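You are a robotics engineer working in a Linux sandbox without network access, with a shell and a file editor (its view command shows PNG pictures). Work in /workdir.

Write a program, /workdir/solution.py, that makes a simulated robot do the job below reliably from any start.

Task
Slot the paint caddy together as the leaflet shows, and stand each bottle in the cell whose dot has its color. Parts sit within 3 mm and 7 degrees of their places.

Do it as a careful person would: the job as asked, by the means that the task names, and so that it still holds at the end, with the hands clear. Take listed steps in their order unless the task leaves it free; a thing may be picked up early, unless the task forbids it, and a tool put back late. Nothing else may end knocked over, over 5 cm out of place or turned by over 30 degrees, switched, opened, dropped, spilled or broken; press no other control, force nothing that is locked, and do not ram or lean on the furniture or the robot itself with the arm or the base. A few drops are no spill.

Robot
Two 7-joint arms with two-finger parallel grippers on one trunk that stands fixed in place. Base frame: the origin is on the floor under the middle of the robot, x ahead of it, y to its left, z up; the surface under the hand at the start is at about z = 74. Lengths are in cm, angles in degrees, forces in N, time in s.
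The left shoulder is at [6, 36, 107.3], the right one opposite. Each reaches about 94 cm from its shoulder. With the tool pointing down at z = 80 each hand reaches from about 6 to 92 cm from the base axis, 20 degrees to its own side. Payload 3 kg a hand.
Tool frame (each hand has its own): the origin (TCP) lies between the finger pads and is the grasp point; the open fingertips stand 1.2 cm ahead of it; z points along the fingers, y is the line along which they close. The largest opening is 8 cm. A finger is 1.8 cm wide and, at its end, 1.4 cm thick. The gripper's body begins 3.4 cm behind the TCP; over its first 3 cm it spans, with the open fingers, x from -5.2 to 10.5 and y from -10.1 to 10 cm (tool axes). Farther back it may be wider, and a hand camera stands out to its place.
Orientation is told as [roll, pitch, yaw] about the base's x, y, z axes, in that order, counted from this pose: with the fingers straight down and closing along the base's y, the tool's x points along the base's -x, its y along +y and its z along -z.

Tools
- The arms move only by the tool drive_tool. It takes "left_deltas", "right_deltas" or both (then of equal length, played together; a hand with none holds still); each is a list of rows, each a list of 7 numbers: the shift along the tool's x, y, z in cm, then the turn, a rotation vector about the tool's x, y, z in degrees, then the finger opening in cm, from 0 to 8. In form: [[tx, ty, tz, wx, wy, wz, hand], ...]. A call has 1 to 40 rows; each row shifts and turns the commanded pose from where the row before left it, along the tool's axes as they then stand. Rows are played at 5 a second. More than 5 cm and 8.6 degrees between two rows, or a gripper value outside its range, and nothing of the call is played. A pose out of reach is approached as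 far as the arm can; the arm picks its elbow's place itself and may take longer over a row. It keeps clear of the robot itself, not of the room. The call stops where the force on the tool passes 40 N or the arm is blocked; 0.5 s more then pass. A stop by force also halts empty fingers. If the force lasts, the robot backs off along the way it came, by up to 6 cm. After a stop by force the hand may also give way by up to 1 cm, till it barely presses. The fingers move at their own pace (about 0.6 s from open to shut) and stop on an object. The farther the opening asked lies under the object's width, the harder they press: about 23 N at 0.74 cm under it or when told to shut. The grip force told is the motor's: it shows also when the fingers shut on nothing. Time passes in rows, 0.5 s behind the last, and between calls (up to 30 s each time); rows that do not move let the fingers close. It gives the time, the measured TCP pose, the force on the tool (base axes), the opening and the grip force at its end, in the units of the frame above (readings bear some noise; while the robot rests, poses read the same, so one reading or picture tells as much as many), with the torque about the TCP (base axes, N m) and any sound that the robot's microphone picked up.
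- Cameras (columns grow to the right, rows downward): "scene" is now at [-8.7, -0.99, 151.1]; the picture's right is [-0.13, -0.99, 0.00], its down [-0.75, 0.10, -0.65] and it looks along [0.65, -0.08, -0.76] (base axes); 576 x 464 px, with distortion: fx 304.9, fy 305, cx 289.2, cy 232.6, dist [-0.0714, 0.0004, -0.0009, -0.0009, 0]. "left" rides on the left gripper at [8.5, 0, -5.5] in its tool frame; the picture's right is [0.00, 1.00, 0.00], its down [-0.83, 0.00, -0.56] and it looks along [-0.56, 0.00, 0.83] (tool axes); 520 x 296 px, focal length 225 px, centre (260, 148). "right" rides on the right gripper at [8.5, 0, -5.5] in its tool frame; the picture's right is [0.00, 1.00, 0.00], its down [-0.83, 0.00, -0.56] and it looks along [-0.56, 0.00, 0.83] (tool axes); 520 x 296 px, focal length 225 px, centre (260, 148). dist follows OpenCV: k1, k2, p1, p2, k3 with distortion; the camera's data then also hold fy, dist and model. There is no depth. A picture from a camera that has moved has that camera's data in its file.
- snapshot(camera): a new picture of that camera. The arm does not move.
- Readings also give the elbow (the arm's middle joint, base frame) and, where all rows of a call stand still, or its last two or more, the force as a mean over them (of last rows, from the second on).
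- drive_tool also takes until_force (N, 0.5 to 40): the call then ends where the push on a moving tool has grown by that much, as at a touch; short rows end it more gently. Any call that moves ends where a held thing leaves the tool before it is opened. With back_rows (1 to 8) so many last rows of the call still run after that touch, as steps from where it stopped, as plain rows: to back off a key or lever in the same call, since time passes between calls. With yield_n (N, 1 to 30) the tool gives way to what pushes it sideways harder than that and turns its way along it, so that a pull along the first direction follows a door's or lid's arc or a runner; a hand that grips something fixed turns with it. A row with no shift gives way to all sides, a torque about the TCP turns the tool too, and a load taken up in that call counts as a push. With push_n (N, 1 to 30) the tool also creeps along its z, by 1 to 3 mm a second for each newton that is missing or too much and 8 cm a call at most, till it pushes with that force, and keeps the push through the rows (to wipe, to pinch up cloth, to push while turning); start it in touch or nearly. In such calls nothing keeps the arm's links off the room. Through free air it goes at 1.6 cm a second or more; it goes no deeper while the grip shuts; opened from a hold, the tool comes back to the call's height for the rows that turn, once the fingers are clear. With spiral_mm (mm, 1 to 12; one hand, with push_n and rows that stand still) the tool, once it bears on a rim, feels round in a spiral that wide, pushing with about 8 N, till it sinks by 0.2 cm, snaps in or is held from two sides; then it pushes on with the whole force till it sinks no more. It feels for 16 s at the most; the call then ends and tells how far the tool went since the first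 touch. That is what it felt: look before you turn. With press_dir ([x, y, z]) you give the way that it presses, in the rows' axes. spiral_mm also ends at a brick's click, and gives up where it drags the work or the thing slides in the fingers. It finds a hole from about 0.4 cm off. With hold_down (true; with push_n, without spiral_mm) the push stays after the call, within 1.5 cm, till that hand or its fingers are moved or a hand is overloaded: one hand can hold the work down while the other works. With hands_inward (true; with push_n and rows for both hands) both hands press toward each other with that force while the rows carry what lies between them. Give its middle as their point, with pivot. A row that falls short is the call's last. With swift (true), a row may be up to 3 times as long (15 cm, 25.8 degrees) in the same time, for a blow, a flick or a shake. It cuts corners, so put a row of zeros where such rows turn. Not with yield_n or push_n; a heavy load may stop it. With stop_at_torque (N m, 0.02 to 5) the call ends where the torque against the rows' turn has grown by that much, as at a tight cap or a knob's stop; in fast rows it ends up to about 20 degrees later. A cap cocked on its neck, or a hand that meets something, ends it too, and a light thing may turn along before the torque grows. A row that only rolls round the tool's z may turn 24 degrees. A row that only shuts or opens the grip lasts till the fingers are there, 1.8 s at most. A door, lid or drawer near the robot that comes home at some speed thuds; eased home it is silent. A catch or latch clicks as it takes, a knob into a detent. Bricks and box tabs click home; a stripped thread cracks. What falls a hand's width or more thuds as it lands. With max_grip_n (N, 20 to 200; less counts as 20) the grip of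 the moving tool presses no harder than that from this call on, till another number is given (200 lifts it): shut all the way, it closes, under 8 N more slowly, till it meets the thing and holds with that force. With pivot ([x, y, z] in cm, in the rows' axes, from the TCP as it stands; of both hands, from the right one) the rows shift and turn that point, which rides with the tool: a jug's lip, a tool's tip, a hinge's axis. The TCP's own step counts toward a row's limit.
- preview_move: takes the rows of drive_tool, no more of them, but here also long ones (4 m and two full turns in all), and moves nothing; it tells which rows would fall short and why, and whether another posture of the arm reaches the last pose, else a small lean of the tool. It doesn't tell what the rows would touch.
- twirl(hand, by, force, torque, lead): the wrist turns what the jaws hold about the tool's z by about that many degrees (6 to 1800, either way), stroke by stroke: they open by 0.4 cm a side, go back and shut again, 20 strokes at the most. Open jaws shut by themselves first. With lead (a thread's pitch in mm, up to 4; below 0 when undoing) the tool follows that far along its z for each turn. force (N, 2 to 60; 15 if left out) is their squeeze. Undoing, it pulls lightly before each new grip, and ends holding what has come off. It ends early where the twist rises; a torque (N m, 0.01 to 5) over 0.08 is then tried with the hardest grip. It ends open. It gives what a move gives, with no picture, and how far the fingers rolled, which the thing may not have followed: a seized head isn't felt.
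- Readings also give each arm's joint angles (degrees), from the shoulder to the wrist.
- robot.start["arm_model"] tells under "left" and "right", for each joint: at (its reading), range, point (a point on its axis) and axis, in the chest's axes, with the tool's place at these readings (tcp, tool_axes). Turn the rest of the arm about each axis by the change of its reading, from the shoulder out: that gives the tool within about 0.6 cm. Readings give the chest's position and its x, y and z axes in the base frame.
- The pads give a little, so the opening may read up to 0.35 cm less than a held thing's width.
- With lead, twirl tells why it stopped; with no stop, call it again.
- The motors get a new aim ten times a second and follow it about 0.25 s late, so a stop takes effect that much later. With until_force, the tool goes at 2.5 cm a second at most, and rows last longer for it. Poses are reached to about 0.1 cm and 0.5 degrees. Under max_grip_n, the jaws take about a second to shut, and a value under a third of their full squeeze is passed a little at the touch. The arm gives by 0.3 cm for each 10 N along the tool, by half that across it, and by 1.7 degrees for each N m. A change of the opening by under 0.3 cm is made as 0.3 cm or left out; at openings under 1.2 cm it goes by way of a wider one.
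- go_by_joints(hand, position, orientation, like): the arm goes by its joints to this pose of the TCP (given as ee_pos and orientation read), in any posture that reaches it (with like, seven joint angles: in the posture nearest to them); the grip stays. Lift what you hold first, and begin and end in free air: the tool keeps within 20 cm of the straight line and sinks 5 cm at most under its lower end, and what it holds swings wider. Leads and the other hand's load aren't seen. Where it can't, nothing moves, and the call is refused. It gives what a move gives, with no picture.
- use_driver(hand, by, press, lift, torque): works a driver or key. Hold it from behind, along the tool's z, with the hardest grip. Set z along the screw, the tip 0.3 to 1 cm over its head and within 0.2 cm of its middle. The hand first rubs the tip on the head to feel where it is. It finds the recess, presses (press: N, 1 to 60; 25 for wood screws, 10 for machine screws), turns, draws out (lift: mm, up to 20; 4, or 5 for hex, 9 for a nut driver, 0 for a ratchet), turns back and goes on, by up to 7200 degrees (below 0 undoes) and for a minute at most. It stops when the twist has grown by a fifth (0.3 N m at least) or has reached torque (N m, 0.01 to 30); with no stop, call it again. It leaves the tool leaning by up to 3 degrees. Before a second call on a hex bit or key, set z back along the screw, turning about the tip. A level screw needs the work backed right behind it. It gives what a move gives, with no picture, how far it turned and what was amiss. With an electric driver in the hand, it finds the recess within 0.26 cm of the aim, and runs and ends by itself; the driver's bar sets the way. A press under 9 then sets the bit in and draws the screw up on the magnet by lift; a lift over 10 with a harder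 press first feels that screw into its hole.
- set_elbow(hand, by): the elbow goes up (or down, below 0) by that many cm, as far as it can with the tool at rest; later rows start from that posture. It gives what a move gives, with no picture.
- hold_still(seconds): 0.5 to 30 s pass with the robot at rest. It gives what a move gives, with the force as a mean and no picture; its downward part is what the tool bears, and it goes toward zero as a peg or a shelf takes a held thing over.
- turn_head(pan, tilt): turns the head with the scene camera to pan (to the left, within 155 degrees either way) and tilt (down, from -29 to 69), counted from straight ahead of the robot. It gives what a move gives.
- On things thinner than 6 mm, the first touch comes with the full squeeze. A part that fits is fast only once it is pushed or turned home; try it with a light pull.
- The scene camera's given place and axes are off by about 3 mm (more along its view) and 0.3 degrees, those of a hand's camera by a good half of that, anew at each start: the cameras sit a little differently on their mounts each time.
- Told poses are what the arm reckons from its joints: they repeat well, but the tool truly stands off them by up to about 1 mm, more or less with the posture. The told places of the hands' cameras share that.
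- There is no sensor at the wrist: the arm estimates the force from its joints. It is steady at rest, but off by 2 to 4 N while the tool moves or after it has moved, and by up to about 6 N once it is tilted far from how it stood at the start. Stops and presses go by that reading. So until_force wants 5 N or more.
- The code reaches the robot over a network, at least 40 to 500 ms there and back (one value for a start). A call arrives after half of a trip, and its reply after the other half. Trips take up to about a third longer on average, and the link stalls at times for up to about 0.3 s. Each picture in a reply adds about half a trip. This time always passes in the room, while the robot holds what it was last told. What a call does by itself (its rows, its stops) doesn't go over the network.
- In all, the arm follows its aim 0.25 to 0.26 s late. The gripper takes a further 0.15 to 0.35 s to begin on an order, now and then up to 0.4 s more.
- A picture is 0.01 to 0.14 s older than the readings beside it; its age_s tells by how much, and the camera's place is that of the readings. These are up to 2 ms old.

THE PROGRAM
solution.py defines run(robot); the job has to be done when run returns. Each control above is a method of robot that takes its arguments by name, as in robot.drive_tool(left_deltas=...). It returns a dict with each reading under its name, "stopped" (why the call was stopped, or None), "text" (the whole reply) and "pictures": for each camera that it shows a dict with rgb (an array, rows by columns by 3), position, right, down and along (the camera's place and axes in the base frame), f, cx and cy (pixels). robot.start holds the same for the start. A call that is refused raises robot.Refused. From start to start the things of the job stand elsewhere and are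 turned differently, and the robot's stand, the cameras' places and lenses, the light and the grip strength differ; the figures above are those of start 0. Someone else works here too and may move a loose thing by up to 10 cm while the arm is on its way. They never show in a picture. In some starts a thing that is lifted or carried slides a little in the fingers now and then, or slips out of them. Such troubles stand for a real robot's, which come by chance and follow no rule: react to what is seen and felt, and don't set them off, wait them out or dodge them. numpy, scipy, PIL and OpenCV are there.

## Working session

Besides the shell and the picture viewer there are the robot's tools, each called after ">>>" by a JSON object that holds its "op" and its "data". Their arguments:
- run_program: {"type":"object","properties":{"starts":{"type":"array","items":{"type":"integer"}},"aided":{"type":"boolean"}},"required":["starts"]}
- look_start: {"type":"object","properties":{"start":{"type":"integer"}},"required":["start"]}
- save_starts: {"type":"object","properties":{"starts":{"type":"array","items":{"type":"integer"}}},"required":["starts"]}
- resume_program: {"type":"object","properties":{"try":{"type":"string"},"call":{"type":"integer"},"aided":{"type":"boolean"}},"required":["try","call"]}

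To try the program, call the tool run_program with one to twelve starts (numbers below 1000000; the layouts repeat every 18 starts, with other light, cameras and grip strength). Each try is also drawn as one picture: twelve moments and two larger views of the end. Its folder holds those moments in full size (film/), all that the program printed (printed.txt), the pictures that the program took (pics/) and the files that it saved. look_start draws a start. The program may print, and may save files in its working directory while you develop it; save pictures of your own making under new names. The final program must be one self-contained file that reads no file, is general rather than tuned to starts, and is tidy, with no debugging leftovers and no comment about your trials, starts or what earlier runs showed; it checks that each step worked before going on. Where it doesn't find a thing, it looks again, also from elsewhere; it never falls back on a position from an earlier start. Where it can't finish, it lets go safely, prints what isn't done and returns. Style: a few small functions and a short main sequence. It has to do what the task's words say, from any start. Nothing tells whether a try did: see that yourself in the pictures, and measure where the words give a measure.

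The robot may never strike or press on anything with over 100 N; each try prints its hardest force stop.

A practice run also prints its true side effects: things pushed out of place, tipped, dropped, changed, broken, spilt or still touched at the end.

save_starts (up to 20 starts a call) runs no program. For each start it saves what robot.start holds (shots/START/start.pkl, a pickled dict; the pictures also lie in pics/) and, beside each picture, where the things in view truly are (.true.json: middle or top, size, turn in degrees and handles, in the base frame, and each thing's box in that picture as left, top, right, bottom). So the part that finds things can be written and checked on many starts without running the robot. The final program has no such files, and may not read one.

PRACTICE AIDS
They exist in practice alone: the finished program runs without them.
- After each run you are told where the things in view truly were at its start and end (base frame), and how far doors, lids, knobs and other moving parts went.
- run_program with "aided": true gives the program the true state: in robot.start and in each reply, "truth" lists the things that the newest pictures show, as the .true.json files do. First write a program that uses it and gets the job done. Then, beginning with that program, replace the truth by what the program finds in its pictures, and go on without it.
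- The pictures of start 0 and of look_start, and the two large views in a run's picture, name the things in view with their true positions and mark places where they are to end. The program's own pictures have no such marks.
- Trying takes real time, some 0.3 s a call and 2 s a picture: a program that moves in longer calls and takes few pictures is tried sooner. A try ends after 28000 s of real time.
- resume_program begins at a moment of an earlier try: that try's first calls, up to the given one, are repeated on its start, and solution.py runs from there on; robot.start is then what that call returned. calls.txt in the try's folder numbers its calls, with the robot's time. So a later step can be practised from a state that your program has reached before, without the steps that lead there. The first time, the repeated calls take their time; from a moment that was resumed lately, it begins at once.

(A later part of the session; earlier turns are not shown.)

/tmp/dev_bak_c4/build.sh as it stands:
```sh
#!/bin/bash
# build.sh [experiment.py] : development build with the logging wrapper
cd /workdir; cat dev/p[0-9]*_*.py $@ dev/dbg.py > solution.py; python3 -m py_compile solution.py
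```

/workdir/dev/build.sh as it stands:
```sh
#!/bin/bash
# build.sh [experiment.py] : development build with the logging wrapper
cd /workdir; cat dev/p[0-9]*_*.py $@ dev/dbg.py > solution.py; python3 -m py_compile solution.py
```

```bash
cd /workdir; cat dev/p3_vision.py dev/p4_find.py
```

```text
# ---------------------------------------------------------------- pictures

CAMERA = pose((8.5, 0, -5.5), Y * -34.22) @ spin(Z, 90)
FINGER = [grid((-1.1, 1.1), (-0.1, 1.6), (-0.8, 1.4)).reshape(-1, 3),
          np.vstack([grid((-1.2, 1.2), (0.6, 1.7), [-0.5]), grid((-1.4, 1.4), (0.7, 3.0), [-3.6])]).reshape(-1, 3)]


class View:
    """A hand camera's picture, with the camera's pose and the pixels that the fingers hide.

    mount corrects the camera's seat on the hand, and gain makes up for a lens that blurs."""

    def __init__(self, picture, mount, gain, opening):
        self.rgb, self.gain = cv2.GaussianBlur(picture['rgb'].astype(np.float32), (0, 0), 0.6), gain
        self.f, self.centre = picture['f'], np.array([picture['cx'], picture['cy']]) - 0.5
        told = np.eye(4)
        axes = np.column_stack([picture[k] for k in ('right', 'down', 'along')])
        told[:3, :3], told[:3, 3] = Rotation.from_matrix(axes).as_matrix(), picture['position']
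        self.told, self.pose, self.tool = told, told @ mount, told @ inv(CAMERA)
        shade = np.log(cv2.GaussianBlur(self.rgb, (0, 0), 0.6) + 25)
        self.slopes = [cv2.Sobel(shade, -1, 1 - k, k, scale=gain / 8) for k in (0, 1)]
        self.free = np.zeros(self.rgb.shape[:2], np.uint8)
        self.free[3:-3, 3:-3] = 1
        for sign, part in itertools.product((1, -1), FINGER):
            corners = apply(self.tool, (part + Y * opening / 2) * (1, sign, 1))
            cv2.fillConvexPoly(self.free, cv2.convexHull(self.project(corners).round().astype(np.int32)), 0)

    @property
    def eye(self):
        return self.pose[:3, 3]

    @property
    def sharpness(self):
        return np.percentile(norm(np.dstack(self.slopes)), 99.5) / self.gain

    def project(self, points):
        p = (points - self.eye) @ self.pose[:3, :3]
        return np.clip(self.centre + self.f * p[..., :2] / np.maximum(p[..., 2:], 0.01), -5000, 5000)

    def read(self, pixels, image):
        at = pixels.reshape(-1, pixels.shape[-2], 2).astype(np.float32)
        values = cv2.remap(image, at, None, cv2.INTER_LINEAR, borderMode=cv2.BORDER_REPLICATE)
        return values.reshape(pixels.shape[:-1] + image.shape[2:])

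    def colours(self, points):
        return self.read(self.project(points), self.rgb)

    def rise(self, pixels, ways):
        """How fast each colour brightens at the pixels along the ways."""
        return sum(self.read(pixels, slope) * ways[..., k, None] for k, slope in enumerate(self.slopes))

    def sees(self, points, things=(), margin=0.1):
        seen = self.read(self.project(points), self.free) > 0
        for thing in things:
            seen[seen] = ~thing.hides(points[seen], self.eye, margin)
        return seen


def outline_of(view, things, others):
    """The edges of the things that the view should show, given what else is in the way."""
    table = np.vstack([moved(t.pose, t.shape.outline(apply(inv(t.pose), view.eye))) for t in things])
    table = table[view.sees(table[:, :3], others)]
    return table[view.sees(table[:, :3], things, -0.04)] if len(table) else table


def normals(view, table):
    """The way across each edge in the picture."""
    at, ahead, out = (view.project(table[:, :3] + 0.02 * way) for way in (0, table[:, 3:6], table[:, 6:9]))
    normal = unit(ahead - at)[:, ::-1] * (1, -1)
    return normal * np.where(np.sum(normal * (out - at), 1) < 0, -1, 1)[:, None]


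def find_edges(view, table, span):
    """Seeks each edge within span pixels. Gives the pixels found, the normals there and how clear each edge is."""
    at, normal, tones = view.project(table[:, :3]), normals(view, table), table[:, 9:]
    steps = np.arange(-span - 1.25, span + 1.3, 0.25)
    line = view.read(at[:, None] + steps[:, None] * normal[:, None], view.rgb)
    change = line[:, 8:] - line[:, :-8]
    rise = np.where(tones != 0, tones * change.sum(-1) / 3 ** 0.5, norm(change))
    steps = steps[4:-4]
    peaks = (rise[:, 1:-1] >= rise[:, :-2]) & (rise[:, 1:-1] > rise[:, 2:])
    best = np.argmax(peaks * np.maximum(rise[:, 1:-1], 0) / (1 + (steps[1:-1] / span) ** 2), 1)
    rows = np.arange(len(at))
    a, b, c = (rise[rows, best + k] for k in range(3))
    offset = steps[best + 1] + 0.125 * np.clip((a - c) / np.minimum(a - 2 * b + c, -1e-6), -1, 1)
    contrast = view.gain * np.maximum(b, 0) / (norm(line[rows, best + 5]) + 25)
    return at + offset[:, None] * normal, normal, peaks[rows, best] * np.clip(contrast / 0.15 - 0.2, 0, 1)


def fit(things, views, spread, others=(), spans=(4, 2.5, 1.5, 1.5), mount=False):
    """Moves the things as one until their outline lies on the edges in the views.

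    spread says how far the first may be off along and about its own axes. With mount, the camera's seat
    on the hand is corrected too. Gives the first thing's new pose and the share of the outline found."""
    spread = np.r_[spread, 0.3, [0.2] * 3 * mount, [0.25] * 3 * mount] + 1e-6
    start, seats = things[0].pose, [view.pose for view in views]
    state, share = np.zeros(len(spread)), 0.0

    def place(s):
        for view, seat in zip(views, seats):
            view.pose = seat @ pose(s[7:10], s[10:13]) if mount else seat
        return start @ pose(s[:3], s[3:6])

    def misses(s):
        T = place(s)
        return np.concatenate([np.sum((view.project(apply(T, points)) - pixels) * normal, 1) + s[6] * tone
                               for view, points, tone, pixels, normal, _ in found])

    for span in spans:
        T, found = place(state), []
        for view in views:
            table = outline_of(view, [Thing(t.shape, T @ inv(start) @ t.pose) for t in things], others)
            if len(table) > 8:
                found.append((view, apply(inv(T), table[:, :3]), table[:, 9], *find_edges(view, table, span)))
        if not found:
            return start, 0.0
        clear, miss = np.concatenate([f[-1] for f in found]), misses(state)
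        slope = np.column_stack([(misses(state + 1e-3 * d) - miss) / 1e-3 for d in np.eye(len(state))])
        step = np.zeros(len(state))
        for scale in span * np.array([0.8, 0.5, 0.35, 0.3]):
            weight = 2 * clear / (1 + ((miss + slope @ step) / scale) ** 2) ** 2
            step = -np.linalg.solve(slope.T * weight @ slope + np.diag(spread ** -2.0),
                                    slope.T * weight @ miss + state / spread ** 2)
        state += step
        share = np.sum(clear * (np.abs(miss + slope @ step) < 0.8)) / (len(clear) + 10)
    fit.rms = np.sqrt(np.sum(weight * (miss + slope @ step) ** 2) / (weight.sum() + 1e-9)); fit.state = state; fit.n = len(clear)  # DEV
    return place(state), share


def scan(thing, views, moves, others=(), costs=0):
    """The best of these small moves of a thing in its own frame, as a score and the moved thing."""
    poses, total, count = thing.pose @ moves, np.zeros(len(moves)), 30
    for view in views:
        table = outline_of(view, [thing], others)
        table = table[::len(table) // 160 + 1]
        if len(table):
            points = apply(inv(thing.pose), table[:, :3]) @ poses[:, :3, :3].transpose(0, 2, 1) + poses[:, None, :3, 3]
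            normal, at = normals(view, table), view.project(points)
            across, aside = view.rise(at, normal), view.rise(at, normal[:, ::-1] * (1, -1))
            rise = np.where(table[:, 9] != 0, table[:, 9] * across.sum(-1) / 3 ** 0.5, norm(across))
            total += np.clip((rise - norm(aside)) / 0.12, -0.3, 1).sum(1)
            count += len(table)
    scores = total / count - costs
    return scores.max(), Thing(thing.shape, poses[scores.argmax()])


# ---------------------------------------------------------------- finding things on the table

CELL = 0.2
PLAN = grid(np.arange(15, 110, CELL), np.arange(-80, 65, CELL), [0])[:, :, 0]


def line_map(views, z, known):
    """A map of the edges at height z that no known thing covers: complex numbers with twice the edge's direction."""
    total, count, points = 0, 0, np.vstack([thing.cloud for thing in known] + [np.empty((0, 3))])
    for view in views:
        covered = np.zeros_like(view.free)
        columns, rows = np.clip(view.project(points[points[:, 2] > z]).round(), 0, np.subtract(covered.shape[::-1], 1)).astype(int).T
        covered[rows, columns] = 1
        at, free = view.project(PLAN + Z * z), np.uint8(view.free > cv2.dilate(covered, np.ones((5, 5))))
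        shade = np.log(view.read(at, view.rgb) + 25)
        seen = view.read(at, free) * np.minimum(35 / norm(PLAN + Z * z - view.eye), 1) ** 2
        slope = cv2.Sobel(shade, -1, 0, 1) + 1j * cv2.Sobel(shade, -1, 1, 0)
        doubled = -np.sum(slope ** 2, -1)
        total, count = total + seen * doubled / (np.abs(doubled) + 0.3), count + seen
    return total / (count + 1)


def matches(lines, points, ways, weights, z, count, yaws):
    """The poses at height z at which a flat figure of edges matches a line map best, the best first."""
    size = int(norm(points[:, :2]).max() / CELL) + 4
    parts = [cv2.GaussianBlur(part, (0, 0), 0.7) - cv2.GaussianBlur(part, (0, 0), 3)
             for part in np.float32([lines.real, lines.imag])]
    best, turn = np.full(lines.shape, -9, np.float32), np.zeros(lines.shape)
    for yaw in yaws:
        kernel = np.zeros((2 * size + 1,) * 2, complex)
        cells = (apply(spin(Z, yaw), points)[:, :2] / CELL).round().astype(int) + size
        np.add.at(kernel, tuple(cells.T), weights * ((ways[:, 0] + 1j * ways[:, 1]) * np.exp(1j * np.radians(yaw))) ** 2)
        match = sum(cv2.filter2D(part, -1, k.astype(np.float32)) for part, k in zip(parts, (kernel.real, kernel.imag)))
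        turn[match > best], best = yaw, np.maximum(match, best)
    peaks = np.argwhere(best == cv2.dilate(best, np.ones((9, 9))))
    peaks = peaks[np.argsort(-best[tuple(peaks.T)])[:count]]
    return [flat(*PLAN[i, j, :2], z, turn[i, j]) for i, j in peaks]


LYING = pose((-5, 0, 1.7), Y * 90)


def guesses(shape, views, known, level, lying):
    """Rough poses at which a thing may stand or lie on a level, by the figure that it shows from above."""
    levels = (TABLE, MAT) if level == MAT else (level,)
    if shape is BASE:
        return matches(line_map(views, level, known), BASE.table[:, :3], BASE.table[:, 3:6], 1, FLOOR, 5, range(-90, 90, 3))
    if shape is BOTTLE and lying:
        sides = along(rectangle(-1, 0, 4, 1.85), 0.1), along(rectangle(4, 0, 1, 1.3), 0.1)
        found = matches(line_map(views, np.mean(levels) + 1.7, known), *map(np.vstack, zip(*sides)), 1, 0, 40, range(0, 360, 5))
        return [shifted(T, Z * z) @ spin(Z, yaw) @ LYING for T in found for z in levels for yaw in (0, 180)]
    if shape is BOTTLE:
        rings = np.vstack([ring(1.25, 60), ring(0.95, 40)])
        return [T for z in levels for T in matches(line_map(views, z + 10, known), rings, unit(np.cross(Z, rings)), 1, z, 25, [0])]
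    rim = grid(np.arange(-shape.top / 2 - 2, shape.top / 2 + 2.01, 0.1), (-THICK / 2, THICK / 2), [0]).reshape(-1, 3)
    weights = np.where(np.abs(rim[:, 0]) < shape.top / 2, 1, -1)
    return matches(line_map(views, level + shape.height, known), rim, np.tile(X, (len(rim), 1)), weights, level, 60, range(-90, 90, 2))


def tint(colour, white):
    """A colour's hue and lightness next to a white that lies in the same light."""
    ratio = np.minimum(colour / (white + 1), 1.2)
    return np.r_[(ratio - ratio.mean()) / (ratio.max() + 0.15), 0.7 * ratio.mean()]


def dot_tints(base, views):
    spots = [apply(base, ring(0.6, 8) + (x, y, 0)) for x, y in CELLS]
    colours = np.array([np.median(np.vstack([view.colours(p)[view.sees(p)] for view in views]), 0) for p in spots])
    return np.array([tint(colour, colours[colours.min(1).argmax()]) for colour in colours])


def paint(bottle, views, others):
    """The tint of a bottle's body, or None if no view shows it with a white cap."""
    tints = []
    for view in views:
        eye = apply(inv(bottle.pose), view.eye)
        turns = [bottle.pose @ spin(Z, np.degrees(np.arctan2(eye[1], eye[0])) + a) for a in (-30, -10, 10, 30)]
        body, cap = (np.vstack([apply(T, block((r, r), (0, 0), span)) for T in turns])
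                     for r, span in ((1.7, (5, 6.8)), (1.25, (8.4, 9.4))))
        body, cap = (view.colours(p)[view.sees(p, others)] for p in (body, cap))
        if norm(eye[:2]) > 6 and min(len(body), len(cap)) > 8:
            white = np.median(cap, 0)
            tints.append(np.r_[tint(np.median(body, 0), white), white.min() / white.max()])
    return np.median(tints, 0) if tints else None


def seek(thing, views, others, reach, step=0.3, rises=(0,)):
    """The thing moved, by up to reach along its length, to where the views show it best, with the score."""
    steps = grid(np.arange(-reach, reach + 0.01, step), step * np.arange(-3, 4), rises).reshape(-1, 3)
    return scan(thing, views, shifts(steps if thing.upright else steps @ LYING[:3, :3]), others)


def presence(thing, views, others):
    """How well the views show a thing just where it is thought to be."""
    return scan(thing, views, shifts(block((-0.1, 0.1), (-0.1, 0.1), (-0.1, 0.1), step=0.1)), others)[0]


def refine(thing, views, others):
    """How surely the views show a thing near this pose, and the thing where they show it."""
    thing = seek(seek(thing, views, others, 0.9)[1], views, others, 0.5, 0.1)[1]
    spread = [0.4, 0.4, 0.1, 0, 0, 2] if thing.upright else [0.15, 0.4, 0.4, 4, 0, 0]
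    T, share = fit([thing], views, spread, others, spans=(3, 2, 1.5))
    return min(presence(Thing(thing.shape, T), views, others), share), Thing(thing.shape, T)


def overlap(thing, others):
    """Whether a good part of a thing lies in any of the others. It may lie flat on the base."""
    gaps = (other.shape.gap(apply(inv(other.pose), thing.cloud[::7])) + 0.4 * (other.shape is BASE)
            for other in others if norm(other.middle - thing.middle) < 26)
    return any(np.mean(gap < 0.05) > 0.12 for gap in gaps)


def candidates(shape, count, views, known, level, lying):
    """Guesses, each with how sure it is, where so many things of this shape stand or lie on a level."""
    others, rises = ((), [0]) if level == MAT else (known, [0, 0.5, 1])
    reach = 3 if shape is not BOTTLE else 1.8 if lying else 0.9
    rough = [seek(Thing(shape, T), views, others, reach, rises=rises) for T in guesses(shape, views, known, level, lying)]
    tried = []
    for _, thing in sorted(rough, key=lambda result: -result[0]):
        if len(tried) < count and all(norm(thing.middle - other.middle) > 0.7 for other in tried) and not overlap(thing, known):
            tried.append(thing)
    found = [settle(thing, views, known) for thing in tried if lying or level > MAT]
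    if level > MAT:
        return found
    return [refine(thing, views, known) for thing in tried] + [(sure - 0.08, thing) for sure, thing in found]


# ---------------------------------------------------------------- finding things that have fallen

def frames(at, ways, ups):
    """Poses at these places whose z runs along the ways and whose y is as near to the ups as it can be."""
    at, z, ups = np.broadcast_arrays(at, unit(ways), ups)
    x = unit(np.cross(ups, z))
    poses = shifts(at)
    poses[:, :3, :3] = np.stack([x, np.cross(z, x), z], -1)
    return poses


class Sketch:
    """The straight edges in a view, but for those of known things and those in an earlier view from the same place."""

    def __init__(self, view, known, earlier=None):
        explained = np.zeros_like(view.free)
        for pixel in view.project(outline_of(view, known, ())[:, :3]):
            cv2.circle(explained, pixel.round().astype(int), 2, 1, -1)
        shade = np.clip(90 * np.log(view.rgb.mean(-1) / 25 + 1), 0, 255).astype(np.uint8)
        ends = cv2.createLineSegmentDetector(quant=1.0).detect(shade)[0].reshape(-1, 2, 2)
        pixels, normal = np.linspace(ends[:, 0], ends[:, 1], 9, axis=1), unit(ends[:, 1:] - ends[:, :1])[..., ::-1] * (1, -1)
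        fresh = view.read(pixels, np.uint8(view.free > explained)) > 0
        if earlier:
            now = view.rise(pixels, normal)
            changes = [norm(earlier.rise(pixels + step * normal, normal) - now) for step in (-1, -0.5, 0, 0.5, 1)]
            fresh &= np.min(changes, 0) > 0.4 * norm(now)
        ends = ends[fresh.mean(1) > 0.4]
        lengths, self.image = norm(ends[:, 1] - ends[:, 0]), np.zeros((*shade.shape, 2), np.float32)
        for a, b in ends[np.argsort(lengths)]:
            doubled = complex(*unit(b - a)) ** 2
            cv2.line(self.image, a.round().astype(int), b.round().astype(int), (doubled.real, doubled.imag), 2)
        self.view, self.image = view, cv2.GaussianBlur(self.image, (0, 0), 1) * view.free[..., None]
        pixels = (ends[lengths > 12] - view.centre) / view.f
        self.rays = np.dstack([pixels, np.ones(pixels.shape[:2])]) @ view.pose[:3, :3].T
        self.planes = unit(np.cross(self.rays[:, 0], self.rays[:, 1]))

    def agreement(self, points, ways):
        """For each row of points on edges, the share that lies on the sketch and runs the same way."""
        at = self.view.project(points)
        (u, v), drawn = np.moveaxis(unit(self.view.project(points + 0.1 * ways) - at), -1, 0), self.view.read(at, self.image)
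        return np.mean(np.maximum(drawn[..., 0] * (u * u - v * v) + drawn[..., 1] * 2 * u * v, 0) ** 2, -1)


def crossings(a, b):
    """The ends in space of each edge of sketch a, for each edge of sketch b that can be the same one."""
    i, j = np.nonzero(np.abs(a.planes @ b.planes.T - 0.2) < 0.79)
    ends = [p.view.eye + p.rays[m] * ((q.planes[n] @ (q.view.eye - p.view.eye))[:, None]
                                      / np.einsum('ikc,ic->ik', p.rays[m], q.planes[n]))[..., None]
            for p, m, q, n in ((a, i, b, j), (b, j, a, i))]
    lengths, heights = norm(ends[0][:, 1] - ends[0][:, 0]), ends[0][..., 2]
    return ends[0][(np.abs(lengths - 14) < 12) & (norm(ends[0] - ends[1]).sum(1) < lengths)
                   & (heights.min(1) > TABLE - 0.2) & (heights.max(1) < FLOOR + HANDLE.height + 1)]


def lines_in(sketches, where, count=200):
    """The edges in space that the sketches show best, among those whose middles pass the test where."""
    ends = np.vstack([crossings(a, b) for a, b in itertools.permutations(sketches, 2)])
    ends = ends[where(ends.mean(1))][:30000]
    points, ways = np.linspace(ends[:, 0], ends[:, 1], 10, axis=1), ends[:, 1:] - ends[:, :1]
    support = (sum(sketch.agreement(points, unit(ways)) for sketch in sketches) - 1) * norm(ways[:, 0]) ** 0.5
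    ends, lines = ends[np.argsort(-support)], []
    while len(ends) and len(lines) < count:
        lines.append(ends[0])
        ends = ends[norm(ends - ends[0]).max(1) > 0.8]
    return lines


def poses_on(line, shape):
    """The poses in which one of a shape's long edges lies on a line and shares an end with it."""
    rolls = np.array([spin(Z, roll) for roll in range(0, 360, 12 if shape is BOTTLE else 4)])
    rims = shape.rims[norm(shape.rims[:, 1] - shape.rims[:, 0]) > norm(line[1] - line[0]) - 1]
    rims = np.vstack([rims, rims[:, ::-1]])
    lines = np.array([line, line[::-1]])
    starts, corners = frames(lines[:, 0], lines[:, 1] - lines[:, 0], Z + 0.01 * X), frames(rims[:, 0], rims[:, 1] - rims[:, 0], Y)
    poses = (starts[:, None, None] @ rolls[:, None] @ inv(corners)).reshape(-1, 4, 4)
    lowest = np.min(poses[:, 2, :3] @ shape.figure[0].T, 1) + poses[:, 2, 3]
    return poses[(lowest > TABLE - 0.3) & (poses[:, 2, 1] > -0.4)]


def settle(thing, views, others):
    """How surely the views show a thing near this pose, however it is turned, and the thing where they show it."""
    T, share = fit([thing], views, [0.4, 0.4, 0.4, 4, 4, 4 * (thing.shape is not BOTTLE)], others, spans=(4, 3, 2, 1.5, 1.5))
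    if thing.shape is BOTTLE:
        T = frames(T[None, :3, 3], T[:3, 2], np.cross(Z + 0.01 * X, T[:3, 2]))[0]
    return min(presence(Thing(thing.shape, T), views, others), share), Thing(thing.shape, T, fallen=True)


def strays(shape, sketches, lines, known, count=16):
    """Guesses, each with how sure it is, where a thing of this shape lies or leans."""
    rough = []
    for poses in filter(len, (poses_on(line, shape) for line in lines)):
        scores = 0
        for sketch in sketches:
            turned = frames(poses[:, :3, 3], poses[:, :3, 2], sketch.view.eye - poses[:, :3, 3]) if shape is BOTTLE else poses
            points, ways = (column @ turned[:, :3, :3].transpose(0, 2, 1) for column in shape.figure)
            scores += sketch.agreement(points + turned[:, None, :3, 3], ways)
        rough += [(scores[k], Thing(shape, poses[k])) for k in np.argsort(-scores)[:2]]
    tried = []
    for _, thing in sorted(rough, key=lambda result: -result[0]):
        if len(tried) < count and all(np.abs(thing.pose - other.pose)[:3, 2:].max() > 0.6 for other in tried) and not overlap(thing, known):
            tried.append(thing)
    strays.rough = sorted([r[0] for r in rough])[::-1][:10]  # DEV
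    return [settle(thing, [sketch.view for sketch in sketches], known) for thing in tried]
```

```bash
cd /workdir; cat dev/dbg.py dev/x1.py dev/lib.py dev/t_plan.py dev/t_w.py dev/t_meet.py dev/sum.sh
```

```text
# ---- development wrapper
import pickle, time, traceback, random
np.set_printoptions(precision=2, suppress=True, linewidth=200)
MAXCALLS, MAXWALL = 1700, 2100
_LOG, _DUMPS, _T0, _NOW = [], [], time.time(), {}
DROPS = globals().get('DROPS', lambda rng: {})
def note(*a):
    with open('notes.txt', 'a') as f: print('[%d %.0f]' % (_NOW.get('n', 0), _NOW.get('time', 0)), *a, file=f)
def rel(T): return np.r_[T[:3, 3], turn_of(T)]
def true_error(thing):
    ts = [t for t in _NOW.get('truth') or [] if thing.shape.name in t['name']]
    if not ts: return ''
    t = min(ts, key=lambda t: norm(np.array(t['centre']) - thing.middle))
    d = thing.middle - t['centre']
    return 'err %s tilt %s' % (d, t['tilt']) if norm(d) < 3 else ''
def dump(b, views, earlier):
    th = lambda t: (t.shape.name, t.pose, t.fallen, t.seat and b.seats.index(t.seat))
    _DUMPS.append(dict(n=_NOW['n'], views=[v.n for v in views], earlier=[v and v.n for v in earlier], base=b.base, home=b.home, dots=b.dots, area=b.area,
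                       loose=[th(t) for t in b.loose], filled=[b.seats.index(s) for s in b.filled], racks=[(r.shape.plate.name, r.pose) for r in b.racks],
                       mounts={h.side: h.mount for h in b.hands}, start={k: v for k, v in _NOW['start'].items() if k != 'pictures'}))
_look = Hand.look
def _look2(self):
    v = _look(self); v.n = _NOW['n']; return v
Hand.look = _look2
_travel = Hand.travel
def _travel2(self, goal, relief):
    if self.load:
        k = self.load.shape.name; _NOW[k] = _NOW.get(k, 0) + 1
        _NOW['drop'] = _NOW['drops'].get((k, _NOW[k]))
    _travel(self, goal, relief)
Hand.travel = _travel2
class Spy:
    def __init__(s, robot):
        s.r, s.start, s.Refused = robot, robot.start, robot.Refused
        _NOW.update(robot.start); _NOW['n'] = 0; _NOW['start'] = robot.start
        _NOW['drops'] = DROPS(random.Random(int(robot.start['pictures']['scene']['rgb'].sum())))
        if _NOW['drops']: note('drops', _NOW['drops'])
    def __getattr__(s, name):
        def call(**kw):
            if _NOW['n'] > MAXCALLS or time.time() - _T0 > MAXWALL: raise SystemExit('DEV cap')
            drop = _NOW.pop('drop', None) if name == 'drive_tool' else None
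            if drop is not None:
                key = [k for k in kw if 'deltas' in k][0]; rows = kw[key]; j = min(int(drop * (len(rows) - 2)) if drop < 1 else min(drop, len(rows) - 2), 32)
                rows = (rows + [[0.] * 7] * 6)[:j + 6]; w = min(_NOW[key[:-6] + 'width'] + 1.0, 8.)
                kw[key] = [r[:6] + [w if j <= i < j + 3 else 0.] for i, r in enumerate(rows)]
            r = getattr(s.r, name)(**kw)
            _NOW['n'] += 1
            if drop is not None:
                r = dict(r); r['stopped'] = 'forced'; r[key[:-6] + 'width'] = 0.0; note('FORCED DROP', drop, r[key[:-6] + 'ee_pos'])
            if name == 'snapshot':
                p = dict(r['pictures'][kw['camera']]); p['rgb'] = cv2.imencode('.png', p['rgb'])[1]
                _LOG.append((_NOW['n'], kw['camera'], p, {k: v for k, v in _NOW.items() if k.startswith(('left', 'right', 'time'))}, r.get('truth')))
                if r.get('truth') is not None: _NOW['truth'] = r['truth']
            else:
                _NOW.update({k: v for k, v in r.items() if k != 'truth'})
                if name != 'preview_move':
                    side = 'left' if 'left_deltas' in kw or kw.get('hand') == 'left' else 'right'
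                    extra = [l for l in r['text'].split('\n') if not l.startswith(('left_', 'right_', 'time', 'chest', 'head pan', 'left joints allow', 'right joints allow'))]
                    with open('moves.txt', 'a') as f: print(_NOW['n'], r['time'], name[:5], side[0], r[side + '_ee_pos'], r[side + '_orientation'], 'F', r[side + '_force'], 'w', r[side + '_width'], r[side + '_gripper_force'], 'E', np.round(r[side + '_elbow']).astype(int), 'q', *np.round(r[side + '_joint angles']).astype(int), {k: v for k, v in kw.items() if 'deltas' not in k} or '', ' '.join(extra)[:260], file=f)
            return r
        return call
_run = run
def run(robot):
    try:
        _run(Spy(robot))
    except BaseException:
        note(traceback.format_exc()[-900:])
    finally:
        pickle.dump(_LOG, open('log.pkl', 'wb')); pickle.dump(_DUMPS, open('dumps.pkl', 'wb')); note('wall', round(time.time() - _T0), 'cpu', round(time.process_time()))


def DROPS(rng):
    when = lambda: rng.randint(1, 16) if rng.random() < 0.75 else rng.uniform(0.3, 0.95)
    return {('divider', rng.randint(1, 6)): when(), ('side', rng.randint(1, 2)) if rng.random() < 0.6 else ('handle', 1): when(), ('bottle', rng.randint(2, 9)): when()}
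import glob, sys, time
sys.path.insert(0, '/workdir/dev')
from u import *
for f in sorted(glob.glob('/workdir/dev/p[0-9]*_*.py')): exec(compile(open(f).read(), f, 'exec'))
def note(*a): print(*a) if VERBOSE[0] else None
VERBOSE=[1]
def true_error(t): return ''
np.set_printoptions(precision=2, suppress=True, linewidth=170)
def draw(view, things, others=(), im=None, sc=3, col=(0,255,0)):
    if im is None: im = cv2.resize(np.clip(view.rgb*(130/max(view.rgb.mean(),70)),0,255).astype(np.uint8), None, fx=sc, fy=sc, interpolation=cv2.INTER_CUBIC)
    if things:
        P = outline_of(view, things, others)[:, :3]
        if len(P):
            for q in view.project(P): cv2.circle(im, tuple(int(round(v)) for v in (q + .5) * sc - .5), 1, col, -1)
    return im
def truth(run): return pickle.load(open(f'runs/{run}/truth.pkl','rb'))
def rel(T): return np.r_[T[:3, 3], turn_of(T)]
def shots(run):
    """call number -> (camera, picture, readings, truth)"""
    out = {}
    for n, cam, p, rd, tr in pickle.load(open(f'runs/{run}/log.pkl', 'rb')):
        p['rgb'] = cv2.imdecode(p['rgb'], 1); out[n] = (cam, p, rd, tr)
    return out
def survey(s, tags, cache={}):
    if not cache: cache.update(pickle.load(open('/workdir/dev/mounts.pkl', 'rb')))
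    V = views(f'005_start{s}')
    return [View(V[t], cache[s, t[0]][0], 8) for t in tags.split()], cache[s, 'L'][1]
STARTS = (0,1,2,3,4,7,8,11,12)
def dump(*a): pass
NAMED = dict(divider=DIVIDER, side=SIDE, handle=HANDLE, bottle=BOTTLE)
class Fake: pass
GAIN = lambda s: np.clip(0.85 / s, 1, 1.6) ** 1.3
def replay(run, k, S=None):
    """the bench as it was at its k-th survey, with that survey's views and the earlier ones"""
    d = pickle.load(open(f'runs/{run}/dumps.pkl', 'rb'))[k]; S = S or shots(run)
    r = Fake(); r.start = d['start']; b = Bench(r)
    b.base, b.home, b.dots, b.area = d['base'], d['home'], d['dots'], d['area']
    for name, T, fallen, seat in d['loose']:
        t = Thing(NAMED[name], T, fallen); t.seat = seat and b.seats[seat]; b.loose.append(t)
    b.filled = [b.seats[i] for i in d['filled']]; b.racks = [Thing(Rack(NAMED[n]), T) for n, T in d['racks']]
    for h in b.hands: h.mount = d['mounts'][h.side]
    G = {}
    for side in ('left', 'right'):
        ns = [n for n in sorted(S) if S[n][0] == side and n < pickle.load(open(f'runs/{run}/dumps.pkl', 'rb'))[0]['views'][0]][-3:]
        sh = np.mean([View(S[n][1], np.eye(4), 1, 8).sharpness for n in ns]); G[side] = GAIN(sh); b.__dict__.setdefault('sharp', []).append(sh)
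    V = lambda n: n and View(S[n][1], d['mounts'][S[n][0]], G[S[n][0]], S[n][2][S[n][0] + '_width'])
    if b.area is not None:
        d0 = pickle.load(open(f'runs/{run}/dumps.pkl', 'rb'))[0]; keep = b.area, b.racks, b.loose, b.filled
        b.loose = [Thing(r.shape.plate, r.pose) for r in b.racks]; b.filled = []
        b.map_table([V(n) for n in d0['views']]); b.area, b.racks, b.loose, b.filled = keep
    b.known = True; b.truth = {t['name'] + str(t['centre']): t for n in d['views'] for t in S[n][3] or []}; b.d = d
    return b, [V(n) for n in d['views']], [V(n) for n in d['earlier']]
import sys; sys.path.insert(0,'dev')
from lib import *
r=Fake(); r.start=pickle.load(open('shots/5/start.pkl','rb')); b=Bench(r)
b.base=flat(59.4,0,FLOOR); b.home=b.base[:3,3]; b.known=True; b.area=(np.array([43,-39.]),np.array([75,37.]))
b.racks=[Thing(Rack(DIVIDER),flat(59.4+x,y,MAT)) for x in (-7.7,7.3) for y in (18.5,23,27.5)]+[Thing(Rack(SIDE),flat(59.9,y,MAT)) for y in (32,36.5)]+[Thing(Rack(HANDLE),flat(72.4,-3,MAT,90))]
def show(th,extra=[]):
    b.loose=[th]+extra; t=time.time()
    try:
        P=plan_righting(b,th)
        for w in P: print('  ',w.hand.side,'%.1f'%w.cost,rel(w.grip.pose).round(1),w.grip.width,w.grip.sink,'from',np.hstack(w.hand.angles(w.start@w.grip.pose)[:2]).round(),'to',np.hstack(w.hand.angles(w.goal@w.grip.pose)[:2]).round(),(w.goal@w.grip.pose)[:3,3].round())
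    except NoWay as e: print('  ',e)
    print(th.shape.name,'%.1fs'%(time.time()-t))
H=Thing(HANDLE,b.racks[-1].pose); S2=[Thing(SIDE,r.pose) for r in b.racks[6:8]]
show(Thing(DIVIDER,flat(55,8,FLOOR+0.3,10)@spin(X,90),True),[H]+S2)
show(Thing(DIVIDER,flat(48,5,MAT+0.3,80)@spin(X,-90),True),[H]+S2)
b.filled=b.seats[:6]
show(Thing(SIDE,flat(54,30,76.65,-3)@spin(X,90),True),[H,S2[1]])
show(Thing(SIDE,flat(58,3,81.4,60)@spin(X,90),True),[H,S2[1]])
b.filled=b.seats[:8]
show(Thing(HANDLE,flat(66,0,81.4,90)@spin(X,-90),True))
b.filled=b.seats[:9]
show(Thing(BOTTLE,flat(60,-30,MAT,60)@LYING))
show(Thing(BOTTLE,flat(50,0,MAT,90)@LYING))
import sys; sys.path.insert(0,'/workdir/dev')
from lib import *
VERBOSE[0]=1
run,n=sys.argv[1].split(':'); D=pickle.load(open(f'runs/{run}/dumps.pkl','rb')); k=max(i for i,d in enumerate(D) if d['n']<int(n))
b,V,E=replay(run,k); b.take_stock(V,E)
for leaf in (1,):
    if not leaf: Bench.obstacles=lambda self,*but: self.things(*but)
    for th in b.loose:
        if th.fallen:
            print(th.shape.name, th.middle-b.home, th.cloud.min(0)-b.home, th.cloud.max(0)-b.home)
            room=Room(b,th); starts=starts_of(th)
            F=[(grip.cost+cost,hand.side,rel(grip.pose).round(),grip.width) for grip in stray_grips(th.shape) if fits(th.shape,grip) for hand in b.hands for cost,start in [room.cheapest(hand,grip,starts,grip.slack)] if cost<np.inf]
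            print('firsts',len(F)); [print(f) for f in sorted(F,key=cost_of)[:5]]
            print('goals',len(resting_goals(b,th)))
            for f in (plan_passing,plan_drag):
                try: r=f(b,th); print(f.__name__,'ok', r.goal[:3,3]-r.start[:3,3] if f is plan_drag else '')
                except NoWay as e: print(f.__name__,e)
print([ (r.shape.plate.name,(r.pose[:3,3]-b.home).round(1)) for r in b.racks], b.area[0]-b.home[:2], b.area[1]-b.home[:2])
import sys; sys.path.insert(0,'/workdir/dev')
from lib import *
VERBOSE[0]=0
for a in sys.argv[1:]:
    run,n=a.split(':'); D=pickle.load(open(f'runs/{run}/dumps.pkl','rb')); k=max(i for i,d in enumerate(D) if d['n']<int(n))
    b,V,E=replay(run,k); b.take_stock(V,E)
    for th in b.loose:
        if th.fallen and th.shape is not BOTTLE:
            t=time.time()
            try: f,s=plan_passing(b,th)
            except NoWay as e: print(a,e); continue
            print(a,th.shape.name,'%.1fs'%(time.time()-t),f.goal[:3,3].round(),*[(w.hand.side,np.hstack(w.hand.angles(f.goal@w.grip.pose)[:2]).round().tolist(),'bend %.0f'%w.hand.bend(f.goal@w.grip.pose),'st %.0f'%w.hand.stretch(f.goal@w.grip.pose)) for w in (f,s)])
#!/bin/bash
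# sum.sh runprefix : short summary of runs
for d in /workdir/runs/$1_*; do echo "== $(basename $d): $(grep -c TAKE $d/notes.txt) takes, $(grep -c push $d/notes.txt) pushes, $(tail -1 $d/notes.txt)"; grep -E "${2:-TROUBLE|OPEN|Error|Trouble|SystemExit|FALLEN}" $d/notes.txt | grep -v "slipped.*forced" | cut -c1-${3:-130}; done
```

```bash
cd /workdir; time python3 dev/t_plan.py; time python3 dev/t_w.py 023_start111:462 | cut -c1-220 | tail -25; for d in runs/023_*; do echo $d $(grep PASS $d/notes.txt | awk '{print $1}' | tr -d '[' | tr '\n' ' '); done
```

```text
   right 5.2 [  -4.6    1.2    2.8    0.  -127.3  127.3] 5.6 0.8 from [-0. -0.  0. 10.] to [ 46.  14.  -0. 160.] [62. 22. 93.]
   left 3.0 [   2.2    0.     4.8 -179.    -0.    18.8] 0.6 0.0 from [-46.  14.   0.   8.] to [   0.   12.   -0. -180.] [54. 18. 80.]
divider 7.1s
   right 5.0 [-4.6  1.2  2.8 90.   0.   0. ] 5.6 0.8 from [ 0.  0. -0. 80.] to [ 46.  14.  -0. -20.] [62. 10. 94.]
   left 2.7 [   2.2    0.     4.8   -0.  -168.    -0. ] 0.6 0.0 from [ -46.   14.    0. -172.] to [ 0. 12. -0.  0.] [54. 18. 80.]
divider 2.8s
   right 4.1 [  -8.8    0.4    2.4    0.  -127.3  127.3] 4.8 0.0 from [-0.  0.  0. -3.] to [ 46.  14.  -0. 160.] [63. 23. 93.]
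   left 3.0 [   0.     0.     4.  -179.    -0.    18.8] 0.6 0.0 from [-46.  14.   0.   8.] to [   0.   12.   -0. -180.] [60. 32. 79.]
side 6.3s
   right 5.8 [  -8.8    1.2    2.4    0.  -127.3  127.3] 4.8 0.8 from [-0. -0.  0. 60.] to [ 46.  14.  -0. 172.] [64. 11. 94.]
   left 3.1 [  0.   0.   4. 180.   0.   0.] 0.6 0.0 from [-46.  14.   0.   8.] to [ 0.  0. -0.  0.] [60. 32. 79.]
side 7.7s
   left 4.4 [  -2.     1.2   13.8    0.  -127.3  127.3] 1.6 0.8 from [  0.   0.  -0. -90.] to [-45.   0.   0. -24.] [ 56.  25. 103.]
   right 4.3 [   4.5    0.    13.8 -176.1   -0.    37.4] 0.6 0.0 from [ 45.  -0.   0. 180.] to [24. -0.  0. 90.] [72. -8. 89.]
handle 1.3s
   right 8.5 [ -0.3   0.    6.7   0.  130.    0. ] 3.4 0.0 from [-35.  20.   0.  60.] to [ 43.  25.  -0. 120.] [ 60. -30.  82.]
bottle 0.2s
   right 14.7 [ -1.1   0.    4.4   0.  102.    0. ] 3.4 0.8 from [-12. -20.   0.  88.] to [-10.   6.   0.  60.] [ 51. -30.  78.]
bottle 0.9s
leaflet [24.22 20.66 -2.22  0.    0.    8.81]
find_caddy [ 69.27 -10.09  76.34] 0.74
loose b0.79 b0.80 b0.78 b0.78 b0.81 b0.80 b0.70 b0.78 b0.72 b0.53
accept handle 0.12 0.10 0.09
  found handle 0.74 [11.82 -0.05  1.05] [ 1.   -0.    0.08] [-0.08 -0.    1.  ] 
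accept handle *0.74 0.74 0.73 0.73
accept handle 0.74 0.74 0.73
find_caddy [ 69.27 -10.09  76.34] 0.75
  caddy [ 0.   -0.01  0.04 -0.12  0.01 -0.02] 0.75 n 12222
seats 0.63 0.63 0.66 0.60 0.62 0.62 0.66 0.71
paints [(1, 4, -30), (8, -1, -44), (0, 12, -21), (9, 11, -29), (6, -11, -12), (4, -4, -25), (2, -10, -31), (5, -13, -19), (7, 12, -35), (3, -4, -18)] [0.05 0.11 0.03 0.11 0.06 0.15 0.11 0.06 0.1  0.09]
handle [11.82 -0.05  1.05] [  4.48 -12.45   0.12] [19.13 12.37  1.97]
firsts 1
(np.float64(11.610103229359156), 'right', array([  -2.,    1.,   14.,    0., -113.,  140.]), 1.6)
goals 18
plan_passing ok 
plan_drag ok [1.22 1.59 0.  ]
[('handle', array([12.9, -3. , -1.3])), ('divider', array([ 7.3, 18.6, -1.3])), ('divider', array([ 7.3, 23.1, -1.3])), ('divider', array([-7.8, 23.1, -1.3])), ('divider', array([-7.8, 18.6, -1.3])), ('divider', array([-
runs/023_start104 177
runs/023_start106 366 528
runs/023_start110
runs/023_start111 244
runs/023_start112 228
runs/023_start113 242 482
runs/023_start114 367
runs/023_start115 411
runs/023_start116
runs/023_start117 379
real	0m27.093s
user	0m26.738s
sys	0m0.228s

real	0m26.759s
user	0m26.713s
sys	0m0.222s
```

```bash
cd /workdir; bash dev/build.sh dev/x1.py; echo ok
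```

```text
ok
```

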